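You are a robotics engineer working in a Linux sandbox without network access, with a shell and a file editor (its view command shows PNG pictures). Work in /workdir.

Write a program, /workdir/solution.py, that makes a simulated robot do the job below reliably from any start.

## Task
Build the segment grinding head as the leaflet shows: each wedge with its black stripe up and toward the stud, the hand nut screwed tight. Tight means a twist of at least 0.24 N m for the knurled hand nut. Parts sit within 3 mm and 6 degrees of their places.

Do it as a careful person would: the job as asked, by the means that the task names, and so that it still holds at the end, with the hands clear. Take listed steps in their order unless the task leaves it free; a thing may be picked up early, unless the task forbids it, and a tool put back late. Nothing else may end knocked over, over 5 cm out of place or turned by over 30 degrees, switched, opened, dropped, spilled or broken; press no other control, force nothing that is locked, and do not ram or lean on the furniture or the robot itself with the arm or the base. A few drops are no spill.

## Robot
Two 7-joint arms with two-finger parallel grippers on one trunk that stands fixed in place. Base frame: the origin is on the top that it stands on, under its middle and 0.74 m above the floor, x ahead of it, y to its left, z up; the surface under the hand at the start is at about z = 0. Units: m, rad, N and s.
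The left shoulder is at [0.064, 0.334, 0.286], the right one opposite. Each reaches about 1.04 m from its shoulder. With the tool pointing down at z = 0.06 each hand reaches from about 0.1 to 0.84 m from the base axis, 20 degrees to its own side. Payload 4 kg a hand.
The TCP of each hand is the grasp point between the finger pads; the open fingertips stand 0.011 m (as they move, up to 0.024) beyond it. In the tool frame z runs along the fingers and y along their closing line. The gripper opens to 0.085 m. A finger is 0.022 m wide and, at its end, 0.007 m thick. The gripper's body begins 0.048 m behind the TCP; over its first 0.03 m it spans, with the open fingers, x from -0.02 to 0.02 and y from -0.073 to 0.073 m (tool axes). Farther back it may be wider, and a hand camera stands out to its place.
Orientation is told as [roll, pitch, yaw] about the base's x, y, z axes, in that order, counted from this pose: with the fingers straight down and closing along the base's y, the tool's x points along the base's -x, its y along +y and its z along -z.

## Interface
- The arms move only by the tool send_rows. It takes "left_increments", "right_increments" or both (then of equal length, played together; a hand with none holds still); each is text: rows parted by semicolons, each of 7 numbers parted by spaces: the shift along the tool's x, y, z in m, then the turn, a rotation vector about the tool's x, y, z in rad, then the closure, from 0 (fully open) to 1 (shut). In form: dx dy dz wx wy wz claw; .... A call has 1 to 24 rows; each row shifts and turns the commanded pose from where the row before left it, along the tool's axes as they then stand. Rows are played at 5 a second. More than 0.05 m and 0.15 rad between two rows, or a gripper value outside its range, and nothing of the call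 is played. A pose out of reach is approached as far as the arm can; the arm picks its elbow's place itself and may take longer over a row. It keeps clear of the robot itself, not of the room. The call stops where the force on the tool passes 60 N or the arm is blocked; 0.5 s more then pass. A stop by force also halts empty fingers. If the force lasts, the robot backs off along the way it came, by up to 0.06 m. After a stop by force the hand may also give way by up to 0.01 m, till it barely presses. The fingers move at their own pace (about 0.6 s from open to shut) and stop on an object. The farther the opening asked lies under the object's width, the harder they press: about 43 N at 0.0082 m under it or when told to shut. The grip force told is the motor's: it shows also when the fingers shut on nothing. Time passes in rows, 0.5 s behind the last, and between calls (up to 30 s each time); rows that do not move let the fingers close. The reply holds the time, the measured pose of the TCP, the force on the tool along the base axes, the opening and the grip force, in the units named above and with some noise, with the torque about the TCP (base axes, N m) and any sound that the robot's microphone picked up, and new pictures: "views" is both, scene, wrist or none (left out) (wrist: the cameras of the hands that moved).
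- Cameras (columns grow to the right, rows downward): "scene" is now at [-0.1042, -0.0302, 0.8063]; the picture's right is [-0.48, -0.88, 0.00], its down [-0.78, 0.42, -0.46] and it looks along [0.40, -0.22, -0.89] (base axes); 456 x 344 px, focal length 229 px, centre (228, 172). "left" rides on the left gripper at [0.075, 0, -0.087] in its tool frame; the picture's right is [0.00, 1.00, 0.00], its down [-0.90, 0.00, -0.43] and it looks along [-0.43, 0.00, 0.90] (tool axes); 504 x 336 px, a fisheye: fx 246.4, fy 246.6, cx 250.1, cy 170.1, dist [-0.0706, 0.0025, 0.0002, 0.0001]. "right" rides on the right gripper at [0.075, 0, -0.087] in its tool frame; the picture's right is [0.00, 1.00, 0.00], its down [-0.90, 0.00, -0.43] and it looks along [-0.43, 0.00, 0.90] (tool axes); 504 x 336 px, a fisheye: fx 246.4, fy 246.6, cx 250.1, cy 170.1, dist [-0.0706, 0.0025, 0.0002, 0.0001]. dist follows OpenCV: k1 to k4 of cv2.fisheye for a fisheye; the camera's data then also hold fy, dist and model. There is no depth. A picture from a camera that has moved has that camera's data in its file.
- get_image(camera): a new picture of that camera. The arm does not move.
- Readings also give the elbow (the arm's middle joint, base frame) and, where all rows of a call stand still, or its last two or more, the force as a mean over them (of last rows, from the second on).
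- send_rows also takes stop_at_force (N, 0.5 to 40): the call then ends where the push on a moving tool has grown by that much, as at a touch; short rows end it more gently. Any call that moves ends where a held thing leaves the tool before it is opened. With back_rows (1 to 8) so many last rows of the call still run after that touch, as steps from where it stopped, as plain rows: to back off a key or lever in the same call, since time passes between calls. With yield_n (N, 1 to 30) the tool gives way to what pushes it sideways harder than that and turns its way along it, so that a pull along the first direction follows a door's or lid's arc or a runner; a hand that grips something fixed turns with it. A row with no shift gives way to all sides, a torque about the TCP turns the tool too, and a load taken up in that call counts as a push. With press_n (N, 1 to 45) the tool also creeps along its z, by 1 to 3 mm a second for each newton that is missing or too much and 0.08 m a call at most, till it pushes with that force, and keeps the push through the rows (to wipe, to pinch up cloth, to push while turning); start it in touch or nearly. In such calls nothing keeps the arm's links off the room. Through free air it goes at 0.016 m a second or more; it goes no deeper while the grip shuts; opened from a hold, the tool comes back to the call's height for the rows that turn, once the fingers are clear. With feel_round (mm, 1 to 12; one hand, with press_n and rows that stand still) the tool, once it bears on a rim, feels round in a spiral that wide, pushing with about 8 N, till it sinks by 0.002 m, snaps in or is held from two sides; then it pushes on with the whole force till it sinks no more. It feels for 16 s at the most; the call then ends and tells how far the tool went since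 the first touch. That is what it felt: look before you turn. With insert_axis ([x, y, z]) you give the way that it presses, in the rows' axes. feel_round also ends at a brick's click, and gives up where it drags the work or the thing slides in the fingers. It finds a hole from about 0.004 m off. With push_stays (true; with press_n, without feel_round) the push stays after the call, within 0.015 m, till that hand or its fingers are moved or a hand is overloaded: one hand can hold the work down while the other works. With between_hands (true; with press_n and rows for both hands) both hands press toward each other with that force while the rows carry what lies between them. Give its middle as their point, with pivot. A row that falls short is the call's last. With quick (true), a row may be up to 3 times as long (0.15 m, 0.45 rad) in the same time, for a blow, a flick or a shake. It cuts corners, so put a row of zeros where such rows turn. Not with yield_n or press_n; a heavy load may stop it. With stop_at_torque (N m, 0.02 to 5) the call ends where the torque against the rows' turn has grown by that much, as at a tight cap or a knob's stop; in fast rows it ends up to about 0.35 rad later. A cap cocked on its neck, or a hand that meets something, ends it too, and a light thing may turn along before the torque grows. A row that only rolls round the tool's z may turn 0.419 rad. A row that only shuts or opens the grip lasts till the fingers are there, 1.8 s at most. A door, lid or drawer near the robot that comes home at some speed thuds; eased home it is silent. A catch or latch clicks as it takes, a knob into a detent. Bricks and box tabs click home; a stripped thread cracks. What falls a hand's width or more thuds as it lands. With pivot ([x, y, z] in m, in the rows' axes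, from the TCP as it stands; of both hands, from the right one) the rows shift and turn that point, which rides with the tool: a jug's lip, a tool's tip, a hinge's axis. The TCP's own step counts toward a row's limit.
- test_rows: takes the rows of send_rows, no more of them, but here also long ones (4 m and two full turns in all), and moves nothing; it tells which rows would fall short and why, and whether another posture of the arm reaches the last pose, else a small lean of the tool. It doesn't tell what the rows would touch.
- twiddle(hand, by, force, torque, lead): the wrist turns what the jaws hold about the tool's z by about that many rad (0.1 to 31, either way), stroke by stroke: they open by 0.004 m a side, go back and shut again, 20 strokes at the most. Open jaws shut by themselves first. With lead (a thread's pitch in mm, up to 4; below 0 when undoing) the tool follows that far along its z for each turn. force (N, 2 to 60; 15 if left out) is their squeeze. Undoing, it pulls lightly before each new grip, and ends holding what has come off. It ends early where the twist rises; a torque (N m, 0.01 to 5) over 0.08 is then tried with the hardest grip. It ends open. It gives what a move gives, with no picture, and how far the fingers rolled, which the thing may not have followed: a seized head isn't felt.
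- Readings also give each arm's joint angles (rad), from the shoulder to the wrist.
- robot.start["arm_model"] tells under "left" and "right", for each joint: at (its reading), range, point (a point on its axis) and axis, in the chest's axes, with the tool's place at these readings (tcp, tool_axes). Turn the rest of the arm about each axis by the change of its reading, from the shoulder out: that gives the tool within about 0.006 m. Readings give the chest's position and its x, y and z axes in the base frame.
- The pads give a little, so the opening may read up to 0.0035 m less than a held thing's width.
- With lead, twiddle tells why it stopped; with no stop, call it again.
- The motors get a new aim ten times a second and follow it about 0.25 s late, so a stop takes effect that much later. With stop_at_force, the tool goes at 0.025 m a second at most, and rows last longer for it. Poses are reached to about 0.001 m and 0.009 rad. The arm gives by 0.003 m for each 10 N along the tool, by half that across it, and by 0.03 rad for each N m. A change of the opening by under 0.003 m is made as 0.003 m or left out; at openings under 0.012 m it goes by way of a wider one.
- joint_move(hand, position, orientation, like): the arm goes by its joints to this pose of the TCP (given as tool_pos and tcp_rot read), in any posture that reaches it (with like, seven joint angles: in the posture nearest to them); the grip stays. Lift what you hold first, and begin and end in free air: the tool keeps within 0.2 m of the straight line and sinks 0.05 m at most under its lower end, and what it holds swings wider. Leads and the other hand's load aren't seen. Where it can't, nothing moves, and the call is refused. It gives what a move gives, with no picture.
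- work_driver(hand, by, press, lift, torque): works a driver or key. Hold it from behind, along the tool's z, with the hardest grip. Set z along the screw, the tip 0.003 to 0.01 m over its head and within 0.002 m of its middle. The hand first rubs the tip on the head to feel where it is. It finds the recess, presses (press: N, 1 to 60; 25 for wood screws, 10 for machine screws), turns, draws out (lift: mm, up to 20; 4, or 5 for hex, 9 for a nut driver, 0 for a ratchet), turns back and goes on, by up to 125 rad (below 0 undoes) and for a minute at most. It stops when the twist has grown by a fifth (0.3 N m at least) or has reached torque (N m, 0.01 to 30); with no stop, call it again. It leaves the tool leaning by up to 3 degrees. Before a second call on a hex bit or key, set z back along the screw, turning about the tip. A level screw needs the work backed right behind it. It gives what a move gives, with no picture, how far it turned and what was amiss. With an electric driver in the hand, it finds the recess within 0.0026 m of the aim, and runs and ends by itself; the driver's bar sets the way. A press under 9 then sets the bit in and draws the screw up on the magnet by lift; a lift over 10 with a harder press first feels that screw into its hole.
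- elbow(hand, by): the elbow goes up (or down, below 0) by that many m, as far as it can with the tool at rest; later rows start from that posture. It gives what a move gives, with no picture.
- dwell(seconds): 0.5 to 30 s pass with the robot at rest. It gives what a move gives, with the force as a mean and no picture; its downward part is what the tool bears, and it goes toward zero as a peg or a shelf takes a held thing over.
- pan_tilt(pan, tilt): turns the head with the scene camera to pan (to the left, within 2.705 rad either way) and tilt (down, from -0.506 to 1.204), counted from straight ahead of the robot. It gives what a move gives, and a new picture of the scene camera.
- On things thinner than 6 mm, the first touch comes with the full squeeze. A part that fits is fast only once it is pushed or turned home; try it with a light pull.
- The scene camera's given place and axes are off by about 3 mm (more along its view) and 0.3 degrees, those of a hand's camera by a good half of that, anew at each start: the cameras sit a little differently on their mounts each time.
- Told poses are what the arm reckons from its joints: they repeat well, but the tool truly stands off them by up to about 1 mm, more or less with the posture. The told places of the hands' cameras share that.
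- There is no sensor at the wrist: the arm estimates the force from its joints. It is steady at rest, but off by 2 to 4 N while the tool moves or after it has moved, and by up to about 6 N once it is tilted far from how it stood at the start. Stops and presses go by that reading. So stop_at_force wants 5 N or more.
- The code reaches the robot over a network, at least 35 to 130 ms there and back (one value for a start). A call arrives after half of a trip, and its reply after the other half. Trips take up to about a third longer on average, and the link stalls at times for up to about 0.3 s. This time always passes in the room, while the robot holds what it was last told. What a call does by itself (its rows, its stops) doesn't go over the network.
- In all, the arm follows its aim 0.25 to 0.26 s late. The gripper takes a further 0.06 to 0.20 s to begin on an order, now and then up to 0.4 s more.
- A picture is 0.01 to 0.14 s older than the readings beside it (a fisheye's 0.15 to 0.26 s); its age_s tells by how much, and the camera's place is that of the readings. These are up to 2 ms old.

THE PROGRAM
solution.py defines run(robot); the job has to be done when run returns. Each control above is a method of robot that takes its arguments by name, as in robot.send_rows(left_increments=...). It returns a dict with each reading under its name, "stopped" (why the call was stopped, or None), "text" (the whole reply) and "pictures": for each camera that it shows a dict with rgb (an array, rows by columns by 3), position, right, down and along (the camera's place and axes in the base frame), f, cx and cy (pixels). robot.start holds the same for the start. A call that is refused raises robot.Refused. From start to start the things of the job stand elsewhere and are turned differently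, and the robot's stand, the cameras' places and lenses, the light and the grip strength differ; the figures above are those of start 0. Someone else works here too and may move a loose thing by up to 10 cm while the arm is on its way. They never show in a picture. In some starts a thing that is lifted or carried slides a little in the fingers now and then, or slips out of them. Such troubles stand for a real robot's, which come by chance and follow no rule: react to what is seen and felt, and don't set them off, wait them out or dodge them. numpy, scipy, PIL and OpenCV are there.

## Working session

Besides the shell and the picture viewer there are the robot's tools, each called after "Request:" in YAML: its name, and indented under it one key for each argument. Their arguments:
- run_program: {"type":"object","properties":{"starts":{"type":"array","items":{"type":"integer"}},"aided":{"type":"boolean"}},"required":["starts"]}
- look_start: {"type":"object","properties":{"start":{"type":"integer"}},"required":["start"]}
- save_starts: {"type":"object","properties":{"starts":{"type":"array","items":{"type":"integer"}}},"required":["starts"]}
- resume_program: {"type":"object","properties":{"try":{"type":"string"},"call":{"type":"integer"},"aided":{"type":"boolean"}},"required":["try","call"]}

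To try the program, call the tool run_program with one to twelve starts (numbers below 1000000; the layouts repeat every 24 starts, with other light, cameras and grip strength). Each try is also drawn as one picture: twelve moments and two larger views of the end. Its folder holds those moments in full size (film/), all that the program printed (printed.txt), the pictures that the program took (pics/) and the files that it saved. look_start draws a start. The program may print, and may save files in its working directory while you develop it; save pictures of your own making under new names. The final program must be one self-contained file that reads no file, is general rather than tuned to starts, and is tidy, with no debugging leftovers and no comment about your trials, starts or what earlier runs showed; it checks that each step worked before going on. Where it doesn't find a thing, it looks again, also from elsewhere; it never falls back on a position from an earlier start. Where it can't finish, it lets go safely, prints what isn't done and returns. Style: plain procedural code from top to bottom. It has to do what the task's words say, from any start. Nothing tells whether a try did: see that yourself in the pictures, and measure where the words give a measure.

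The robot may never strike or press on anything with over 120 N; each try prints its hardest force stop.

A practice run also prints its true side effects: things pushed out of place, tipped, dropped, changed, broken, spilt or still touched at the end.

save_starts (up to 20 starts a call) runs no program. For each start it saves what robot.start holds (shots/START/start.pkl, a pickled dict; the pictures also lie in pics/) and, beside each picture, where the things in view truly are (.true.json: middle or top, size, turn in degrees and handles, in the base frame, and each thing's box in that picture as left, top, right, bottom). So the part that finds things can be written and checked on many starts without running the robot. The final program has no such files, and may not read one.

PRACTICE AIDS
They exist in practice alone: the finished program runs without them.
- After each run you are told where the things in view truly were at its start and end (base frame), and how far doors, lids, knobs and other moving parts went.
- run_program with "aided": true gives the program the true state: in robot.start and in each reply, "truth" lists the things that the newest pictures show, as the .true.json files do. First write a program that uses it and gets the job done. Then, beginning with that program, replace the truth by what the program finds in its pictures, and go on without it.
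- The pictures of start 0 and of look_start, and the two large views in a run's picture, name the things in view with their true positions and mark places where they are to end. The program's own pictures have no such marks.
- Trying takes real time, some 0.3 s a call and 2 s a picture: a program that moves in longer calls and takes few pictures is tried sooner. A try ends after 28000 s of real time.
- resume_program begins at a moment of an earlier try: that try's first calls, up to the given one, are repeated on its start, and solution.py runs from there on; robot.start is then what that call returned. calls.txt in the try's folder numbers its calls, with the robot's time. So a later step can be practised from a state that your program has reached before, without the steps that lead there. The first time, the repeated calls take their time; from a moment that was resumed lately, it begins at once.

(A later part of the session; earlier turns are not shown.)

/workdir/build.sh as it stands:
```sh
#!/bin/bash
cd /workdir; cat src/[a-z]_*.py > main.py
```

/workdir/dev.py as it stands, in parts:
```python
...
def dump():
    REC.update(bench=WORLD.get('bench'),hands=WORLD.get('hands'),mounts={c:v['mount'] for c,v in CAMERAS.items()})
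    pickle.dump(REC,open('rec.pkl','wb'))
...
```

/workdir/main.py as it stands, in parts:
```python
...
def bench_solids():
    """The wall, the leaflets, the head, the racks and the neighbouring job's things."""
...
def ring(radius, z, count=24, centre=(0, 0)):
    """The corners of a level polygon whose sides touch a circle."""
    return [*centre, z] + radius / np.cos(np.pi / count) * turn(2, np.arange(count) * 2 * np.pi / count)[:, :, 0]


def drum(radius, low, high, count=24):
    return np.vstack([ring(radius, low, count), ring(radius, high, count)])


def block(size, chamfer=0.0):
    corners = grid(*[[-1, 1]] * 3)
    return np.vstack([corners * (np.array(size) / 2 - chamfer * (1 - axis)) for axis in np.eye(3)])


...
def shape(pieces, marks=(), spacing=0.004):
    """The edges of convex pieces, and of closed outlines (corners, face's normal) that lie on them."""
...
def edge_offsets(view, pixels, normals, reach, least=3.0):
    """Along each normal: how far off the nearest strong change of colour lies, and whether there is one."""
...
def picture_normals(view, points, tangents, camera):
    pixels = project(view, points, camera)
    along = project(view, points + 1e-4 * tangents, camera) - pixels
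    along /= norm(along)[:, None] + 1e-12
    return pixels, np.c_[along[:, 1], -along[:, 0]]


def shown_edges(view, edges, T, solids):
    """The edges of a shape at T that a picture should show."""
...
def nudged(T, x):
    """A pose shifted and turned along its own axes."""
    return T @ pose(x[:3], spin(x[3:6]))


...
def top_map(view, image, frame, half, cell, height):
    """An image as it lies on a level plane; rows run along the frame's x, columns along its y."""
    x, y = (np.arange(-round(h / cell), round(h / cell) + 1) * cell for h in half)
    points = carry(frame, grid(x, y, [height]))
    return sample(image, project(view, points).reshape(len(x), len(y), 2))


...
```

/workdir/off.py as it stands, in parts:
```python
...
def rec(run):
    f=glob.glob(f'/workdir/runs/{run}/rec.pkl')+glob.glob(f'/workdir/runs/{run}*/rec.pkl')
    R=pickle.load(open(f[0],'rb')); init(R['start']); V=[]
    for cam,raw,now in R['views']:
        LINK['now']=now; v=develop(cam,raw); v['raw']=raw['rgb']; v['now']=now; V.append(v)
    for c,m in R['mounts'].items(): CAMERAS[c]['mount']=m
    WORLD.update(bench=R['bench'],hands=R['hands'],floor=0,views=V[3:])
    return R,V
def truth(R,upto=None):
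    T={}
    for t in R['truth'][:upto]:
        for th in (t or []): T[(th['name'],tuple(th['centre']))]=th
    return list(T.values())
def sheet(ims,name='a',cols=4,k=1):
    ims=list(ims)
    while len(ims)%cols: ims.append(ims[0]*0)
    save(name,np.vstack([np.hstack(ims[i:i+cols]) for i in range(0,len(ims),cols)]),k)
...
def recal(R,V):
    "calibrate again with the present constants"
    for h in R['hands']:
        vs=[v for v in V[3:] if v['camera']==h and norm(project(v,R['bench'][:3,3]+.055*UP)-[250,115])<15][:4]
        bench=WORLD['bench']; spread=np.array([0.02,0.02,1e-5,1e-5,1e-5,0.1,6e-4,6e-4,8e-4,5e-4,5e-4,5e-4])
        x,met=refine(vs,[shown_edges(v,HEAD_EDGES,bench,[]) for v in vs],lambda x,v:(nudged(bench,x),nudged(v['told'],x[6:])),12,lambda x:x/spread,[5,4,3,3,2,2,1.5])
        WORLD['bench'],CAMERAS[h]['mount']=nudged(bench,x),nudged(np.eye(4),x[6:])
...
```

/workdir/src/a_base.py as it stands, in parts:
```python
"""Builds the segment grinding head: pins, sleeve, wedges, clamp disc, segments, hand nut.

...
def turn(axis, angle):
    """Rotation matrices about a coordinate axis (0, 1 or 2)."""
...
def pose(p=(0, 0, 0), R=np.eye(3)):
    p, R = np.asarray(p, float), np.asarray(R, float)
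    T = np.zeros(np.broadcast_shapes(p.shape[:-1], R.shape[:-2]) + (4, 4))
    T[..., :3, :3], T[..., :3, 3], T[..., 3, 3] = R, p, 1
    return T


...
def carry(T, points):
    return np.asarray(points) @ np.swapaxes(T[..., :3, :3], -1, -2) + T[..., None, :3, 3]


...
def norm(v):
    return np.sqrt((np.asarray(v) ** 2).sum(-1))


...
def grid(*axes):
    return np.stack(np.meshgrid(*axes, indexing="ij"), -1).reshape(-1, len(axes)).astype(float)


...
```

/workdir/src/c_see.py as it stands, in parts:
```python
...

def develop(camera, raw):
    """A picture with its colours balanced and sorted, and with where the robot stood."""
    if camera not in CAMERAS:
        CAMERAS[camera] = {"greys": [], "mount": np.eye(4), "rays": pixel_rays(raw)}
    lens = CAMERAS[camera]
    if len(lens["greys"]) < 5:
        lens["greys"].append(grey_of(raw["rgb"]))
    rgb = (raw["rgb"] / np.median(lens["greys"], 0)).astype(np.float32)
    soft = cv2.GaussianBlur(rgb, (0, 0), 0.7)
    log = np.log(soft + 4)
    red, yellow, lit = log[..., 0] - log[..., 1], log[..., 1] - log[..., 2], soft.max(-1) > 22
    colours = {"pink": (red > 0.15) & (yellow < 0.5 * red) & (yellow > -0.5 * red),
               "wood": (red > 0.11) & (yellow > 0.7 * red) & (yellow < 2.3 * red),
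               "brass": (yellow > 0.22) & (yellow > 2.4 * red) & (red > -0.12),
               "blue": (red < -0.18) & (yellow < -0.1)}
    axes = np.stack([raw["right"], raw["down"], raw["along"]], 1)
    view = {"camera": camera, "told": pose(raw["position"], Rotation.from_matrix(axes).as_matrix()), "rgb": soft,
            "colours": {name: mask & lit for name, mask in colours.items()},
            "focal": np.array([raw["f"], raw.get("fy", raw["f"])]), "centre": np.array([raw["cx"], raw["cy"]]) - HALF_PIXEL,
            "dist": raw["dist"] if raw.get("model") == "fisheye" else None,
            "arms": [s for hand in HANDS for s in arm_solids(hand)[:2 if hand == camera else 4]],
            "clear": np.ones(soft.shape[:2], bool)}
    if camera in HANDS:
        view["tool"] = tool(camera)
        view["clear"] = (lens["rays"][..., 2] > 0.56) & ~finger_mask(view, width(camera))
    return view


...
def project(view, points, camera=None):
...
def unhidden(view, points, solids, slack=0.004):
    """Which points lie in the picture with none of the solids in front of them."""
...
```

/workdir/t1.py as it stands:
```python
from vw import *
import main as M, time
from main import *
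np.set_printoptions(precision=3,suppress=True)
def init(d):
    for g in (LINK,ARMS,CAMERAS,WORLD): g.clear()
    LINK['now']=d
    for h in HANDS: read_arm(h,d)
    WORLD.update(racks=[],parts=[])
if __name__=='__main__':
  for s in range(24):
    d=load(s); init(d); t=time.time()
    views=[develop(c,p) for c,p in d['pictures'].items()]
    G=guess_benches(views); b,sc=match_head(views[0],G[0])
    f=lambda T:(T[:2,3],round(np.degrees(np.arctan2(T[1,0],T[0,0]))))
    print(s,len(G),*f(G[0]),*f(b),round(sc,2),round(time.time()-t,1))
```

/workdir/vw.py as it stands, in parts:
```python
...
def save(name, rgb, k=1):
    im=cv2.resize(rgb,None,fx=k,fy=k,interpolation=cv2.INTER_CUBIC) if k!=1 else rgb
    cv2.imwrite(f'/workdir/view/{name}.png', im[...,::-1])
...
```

View /workdir/view/a.png

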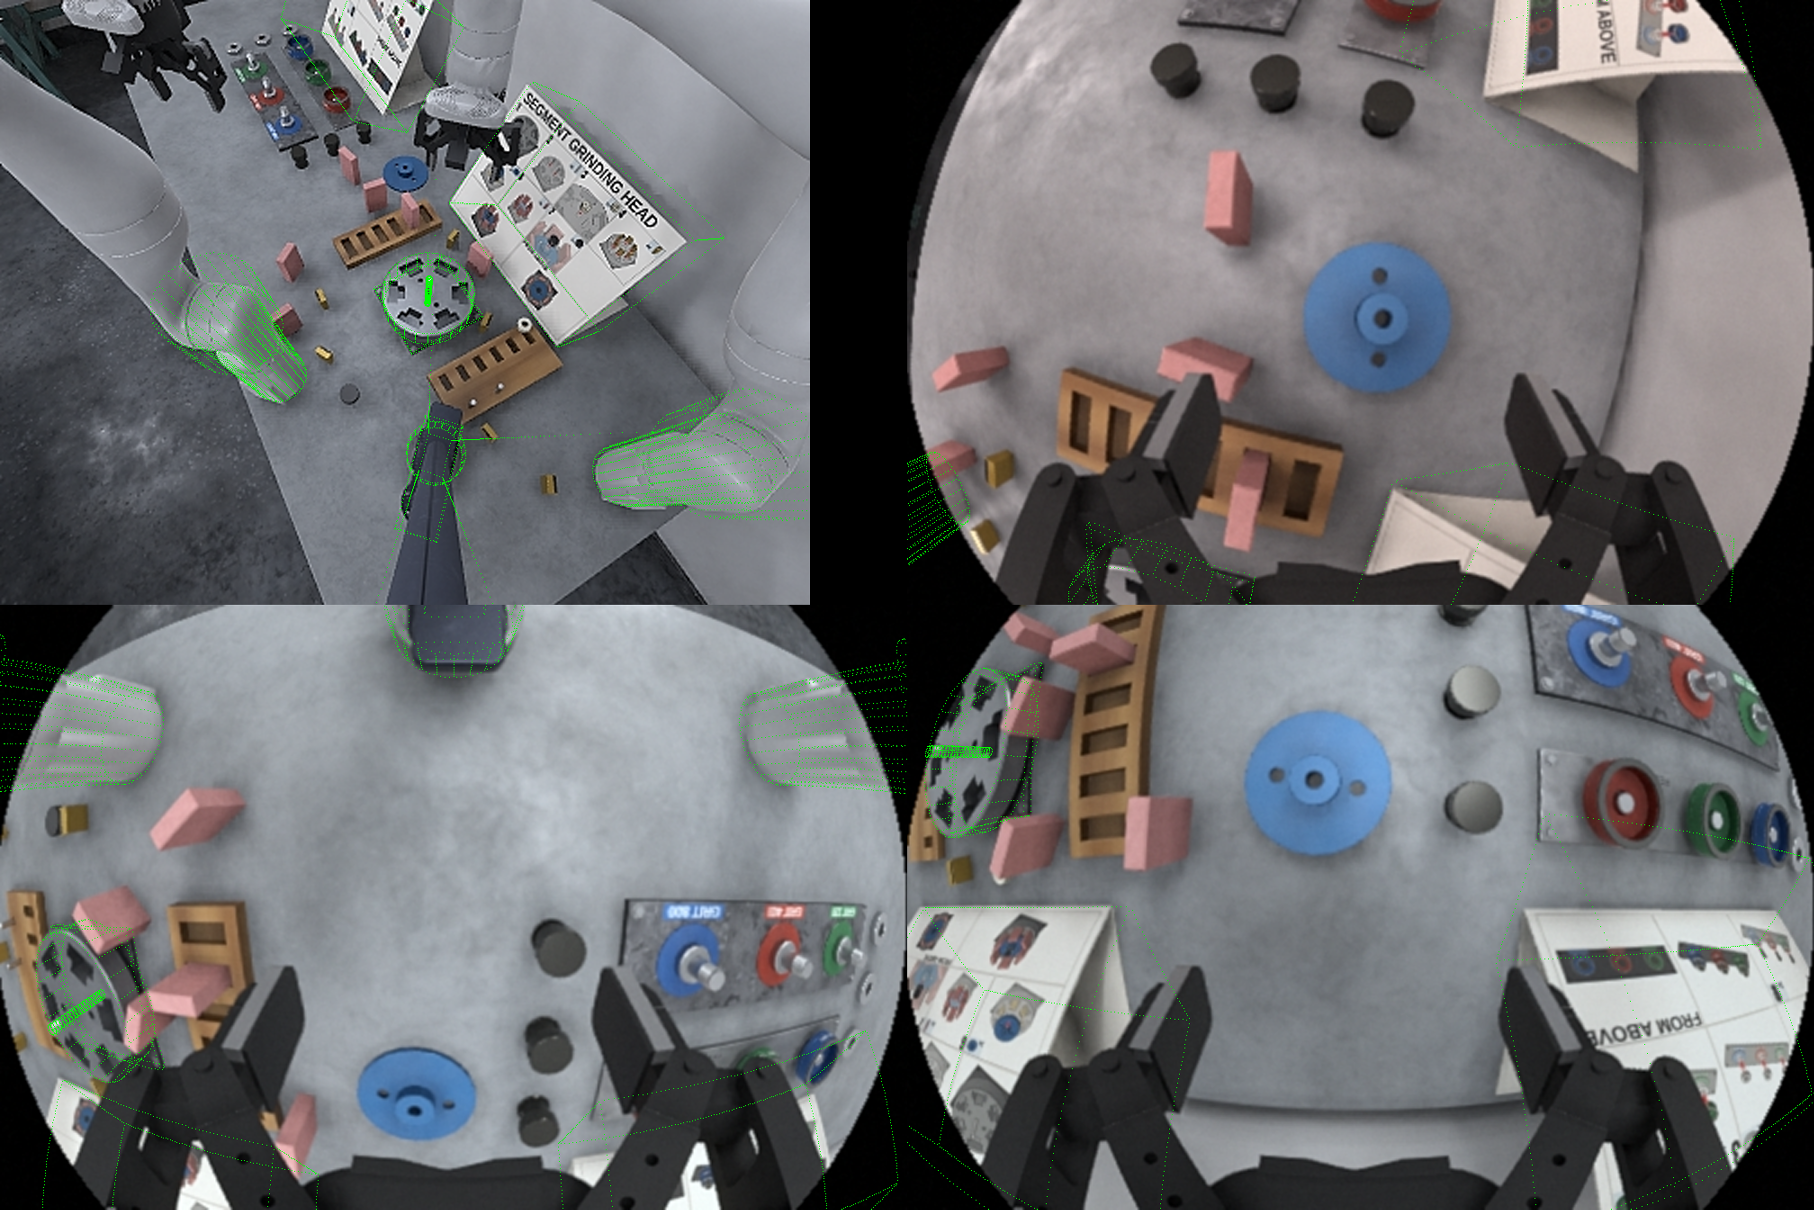

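```bash
cd /workdir; cat > dims.py <<'EOF'
from off import *
import scipy.optimize as so
def fitdims(sets,mk,g0,free=(0,1,5),reaches=(3,2,1.5,1.2)):
    "sets: (views,T,mounts); mk(g)->edges"
    g0=np.array(g0,float); E0=mk(g0); n=len(g0); dE=np.stack([(mk(g0*(1+1e-4*e))-E0)[:,:3]/(1e-4*g0[i]) for i,e in enumerate(np.eye(n))],-1); G=np.zeros(n); X=[np.zeros(6) for s in sets]; f=list(free)
    for reach in reaches:
        H=np.eye(n); b=np.zeros(n); keep=[]
        for k,(vs,T,mounts,solids) in enumerate(sets):
            for c,m in mounts.items(): CAMERAS.setdefault(c,{})['mount']=m
            obs=[]; T1=nudged(T,X[k]); E=np.c_[E0[:,:3]+dE@G,E0[:,3:]]
            for v in vs:
                sh=shown_edges(v,E,T1,solids); i=np.where((E[:,None]==sh[None]).all(-1).any(1))[0]
                if len(i)<5: continue
                px,nn=picture_normals(v,carry(T1,E[i,:3]),E[i,3:6]@T1[:3,:3].T,None); o,ok=edge_offsets(v,px,nn,reach,4); obs.append((v,i,px+o[:,None]*nn,nn,ok))
            if not obs: keep.append(None); continue
            def res(z):
                x=X[k].copy(); x[f]+=z[n:]
                return np.concatenate([((project(v,carry(nudged(T,x),E0[i,:3]+dE[i]@(G+z[:n])))-q)*nn).sum(1)[ok] for v,i,q,nn,ok in obs])
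            z=np.zeros(n+len(f)); r=res(z); J=np.stack([res(z+1e-6*e)-r for e in np.eye(len(z))],1)/1e-6; w=1/(1+(r/(.3*reach))**2)
            A=(J.T*w)@J+np.eye(len(z))*10; c=(J.T*w)@r; K=np.linalg.inv(A[n:,n:]); H+=A[:n,:n]-A[:n,n:]@K@A[n:,:n]; b+=c[:n]-A[:n,n:]@K@c[n:]; keep.append((K,A,c,np.median(np.abs(r))))
        dG=-np.linalg.solve(H,b); G+=dG
        for k,kp in enumerate(keep):
            if kp: X[k][f]-=kp[0]@(kp[2][n:]+kp[1][n:,:n]@dG)
        print((g0+G)*1000,np.mean([k[3] for k in keep if k]).round(2))
    return g0+G,X
if __name__=='__main__':
  S={k:[] for k in ('brass wedge','clamp disc','grinding segment','drive pin','nylon sleeve')}; ims=[]
  for run in ('009_start0','009_start6','010_start1','010_start2','010_start9','010_start14'):
    R,V=rec(run); recal(R,V); mounts={c:v['mount'] for c,v in CAMERAS.items()}
    for t in truth(R):
        if t['name'] in S and t['tilt']==0:
            T=pose([*t['centre'][:2],np.mean(t['foot_top_z'])],turn(2,np.radians(t['yaw']))); vs=sorted(V[3:],key=lambda v:norm(v['told'][:3,3]-T[:3,3]))[:5]
            S[t['name']].append((vs,T,mounts,bench_solids()[3:5]))
  def wedge(g): return shape([np.vstack([grid([-g[0],g[0]],[-g[1],g[1]],[g[2]]),grid([g[3],g[0]],[-g[1],g[1]],[-.02])])],[(grid([g[4],g[5]],[-g[6],g[6]],[g[2]])[[0,1,3,2]],UP)],0.00413)
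  fitdims(S['brass wedge'],wedge,[.008,.015,.02,-.0015,-.007,-.002,.013])
  def disc(g):
    global HP
    return shape([drum(g[0],-.013,g[1]-.013,48),drum(g[2],g[1]-.013,g[3])],[(ring(g[4],g[1]-.013,10,c),UP) for c in ((0,g[5]),(0,-g[5]))]+[(ring(g[6],g[3],12),UP)],0.00413)
  sheet([cv2.resize(np.flip(top_map(s[0][0],s[0][0]['rgb'],s[1]@pose(R=np.eye(3)),(0.07,0.07),0.0005,-0.007),(0,1)).clip(0,255).astype(np.uint8),(300,300)) for s in S['clamp disc']],cols=6)
  pickle.dump(None,open('/tmp/x','wb'))
  D=[(a,T@pose(R=turn(2,np.pi/2)),m,s) for a,T,m,s in S['clamp disc']]
  fitdims(D,disc,[.0575,.006,.018,.013,.0056,.032,.0066],reaches=(4,3,2,1.5,1.2))
  fitdims(S['grinding segment'],lambda g:shape([block(g[:3],g[3])],spacing=0.00413),[.018,.05,.085,.0015])
EOF
python dims.py
```

```text
[ 7.589 14.773 20.017 -2.301 -6.956 -2.551 13.085] 0.55
[ 7.499 14.757 20.014 -2.559 -7.105 -2.679 13.038] 0.34
[ 7.463 14.77  20.018 -2.681 -7.196 -2.736 13.001] 0.3
[ 7.443 14.792 20.023 -2.744 -7.229 -2.767 12.978] 0.28
[57.5    6.    18.    13.     5.921 32.133  6.44 ] 0.5
[57.5    6.    18.    13.     5.987 32.143  6.429] 0.42
[57.5    6.    18.    13.     6.005 32.13   6.434] 0.4
[57.5    6.    18.    13.     6.016 32.128  6.423] 0.37
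[57.5    6.    18.    13.     6.017 32.123  6.416] 0.37
[18.    49.669 83.387  0.707] 0.68
[18.    49.629 82.846  0.475] 0.41
[18.    49.633 82.578  0.368] 0.34
[18.    49.641 82.444  0.311] 0.31
```

View /workdir/view/a.png

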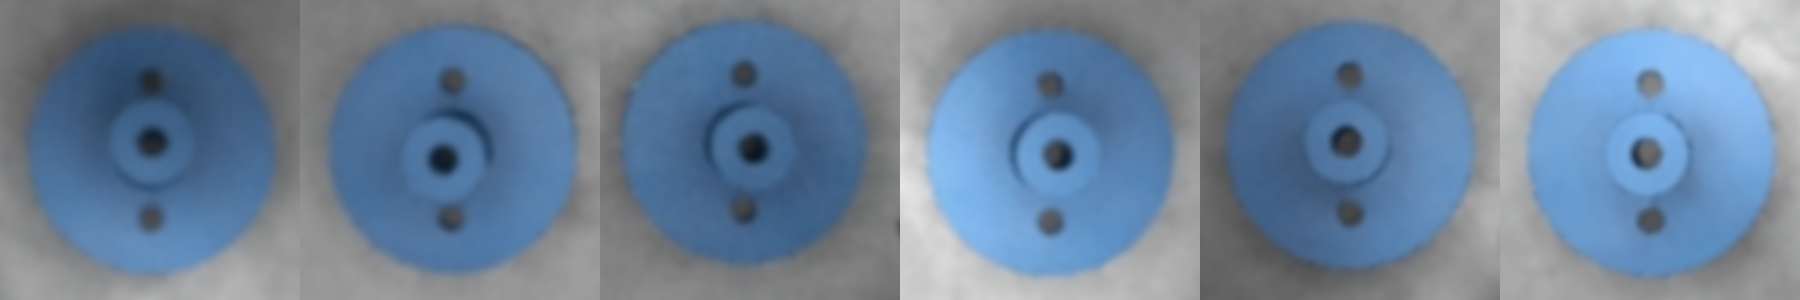

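```bash
cd /workdir; cat > st.py <<'EOF'
from off import *
ims=[];rk=[]
for run in ('009_start0','009_start6','010_start1','010_start5','010_start12','010_start18'):
    R,V=rec(run); B=WORLD['bench']
    for name in ('nylon sleeve','drive pin'):
        t=[t for t in truth(R) if t['name']==name][0]; c=np.array(t['centre'])
        vs=sorted([v for v in V[3:] if unhidden(v,c[None],[])[0]],key=lambda v:norm(v['told'][:3,3]-c))[:6]
        for v in (vs+vs)[:6]:
            p=project(v,c); ims.append(cv2.resize(cv2.getRectSubPix(np.clip(v['rgb'],0,255).astype(np.uint8),(44,44),tuple(p)),(132,132),interpolation=cv2.INTER_CUBIC))
    v=min(V[3:],key=lambda v:norm(v['told'][:3,3]-carry(B,[[0,-.2,.3]])[0]))
    rk.append(np.flip(top_map(v,v['rgb'],B@pose([0,-.2,0]),(0.165,0.1315),0.001,0.018),(0,1)).clip(0,255).astype(np.uint8)[:330,:264]); rk[-1]=np.pad(rk[-1],((0,0),(0,264-rk[-1].shape[1]),(0,0)))
save('a',np.vstack([np.hstack(ims[i:i+12]) for i in range(0,72,12)]+[np.hstack(rk)]))
EOF
python st.py
```

```text
(no output)
```

View /workdir/view/a.png

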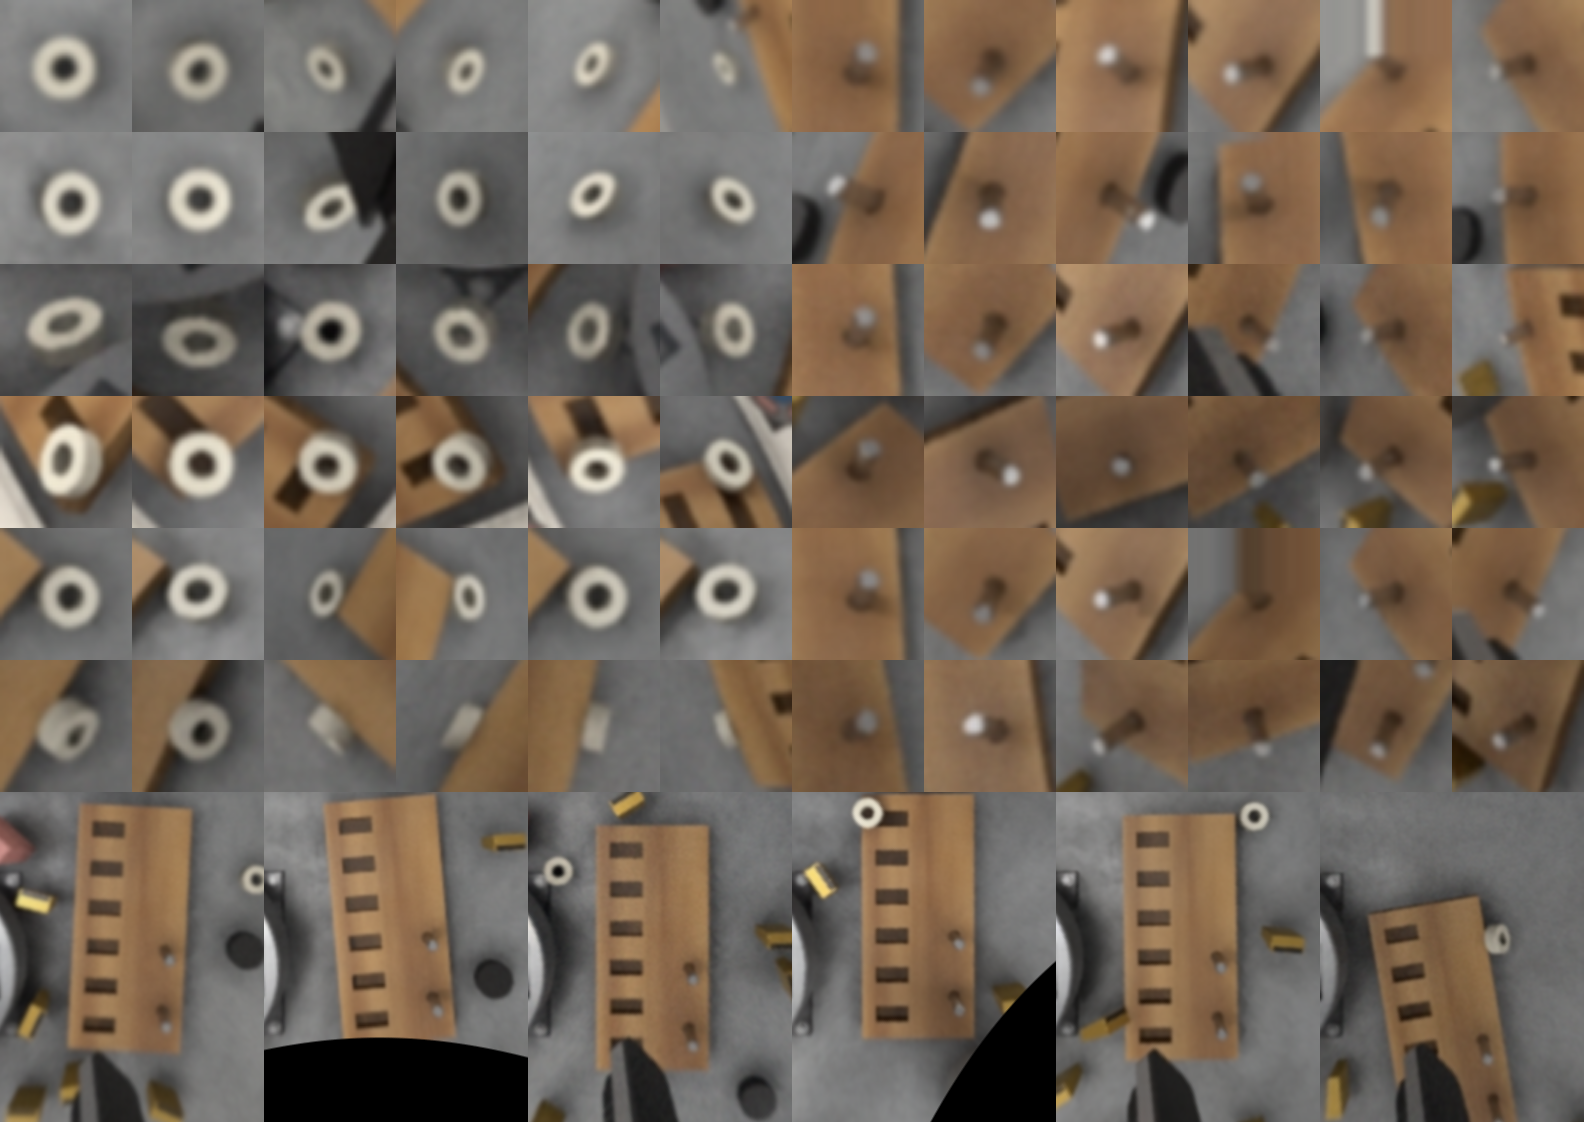

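```bash
cd /workdir; python - <<'EOF'
p='/workdir/src/c_see.py'; s=open(p).read()
old=s[s.index('    log = np.log(soft + 4)'):s.index('    axes = np.stack([raw["right"]')]
s=s.replace(old,'')
s=s.replace('''            "colours": {name: mask & lit for name, mask in colours.items()},\n''','''            "colours": sort_colours(soft),\n''')
s=s.replace('''def develop(camera, raw):''','''def sort_colours(rgb):
    """Masks of the pixels that could show each material."""
    log = np.log(rgb + 4)
    red, yellow, light = log[..., 0] - log[..., 1], log[..., 1] - log[..., 2], log.mean(-1)
    usual = cv2.medianBlur(np.clip(rgb, 0, 255).astype(np.uint8), 61)
    brighter, lit = light - np.log(usual + 4.0).mean(-1), rgb.max(-1) > 22
    plain = (np.abs(red) < 0.11) & (np.abs(yellow) < 0.22)
    detail = cv2.morphologyEx(light, cv2.MORPH_CLOSE, np.ones((11, 11))) - cv2.morphologyEx(light, cv2.MORPH_OPEN, np.ones((11, 11)))
    return {"pink": lit & (red > 0.15) & (np.abs(yellow) < 0.5 * red),
            "wood": lit & (red > 0.11) & (yellow > 0.7 * red) & (yellow < 2.3 * red),
            "brass": lit & (yellow > 0.22) & (yellow > 2.4 * red) & (red > -0.12),
            "blue": lit & (red < -0.18) & (yellow < -0.1),
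            "cream": plain & (yellow > 0.9 * red) & (yellow + 0.15 * np.maximum(brighter, -0.1) > 0.06),
            "black": (np.abs(red) < 0.2) & (np.abs(yellow) < 0.22) & (brighter < -0.25),
            "steel": plain & (detail > 0.22)}


def develop(camera, raw):''')
open(p,'w').write(s)
EOF
./build.sh; cat > st.py <<'EOF'
from off import *
ims=[]
for run,i in (('009_start0',8),('009_start6',12),('010_start1',4),('010_start5',5),('010_start12',8),('010_start18',8)):
    R,V=rec(run); v=V[i]; im=np.clip(v['rgb'],0,255).astype(np.uint8); m=im//3
    for n,c in dict(steel=(0,200,200),black=(0,0,255),pink=(255,100,150),wood=(150,80,0),brass=(255,255,0),blue=(0,100,255),cream=(255,255,255)).items(): m[v['colours'][n]]=c
    ims+=[im,m]
sheet(ims,k=0.9)
EOF
python st.py
```

```text
(no output)
```

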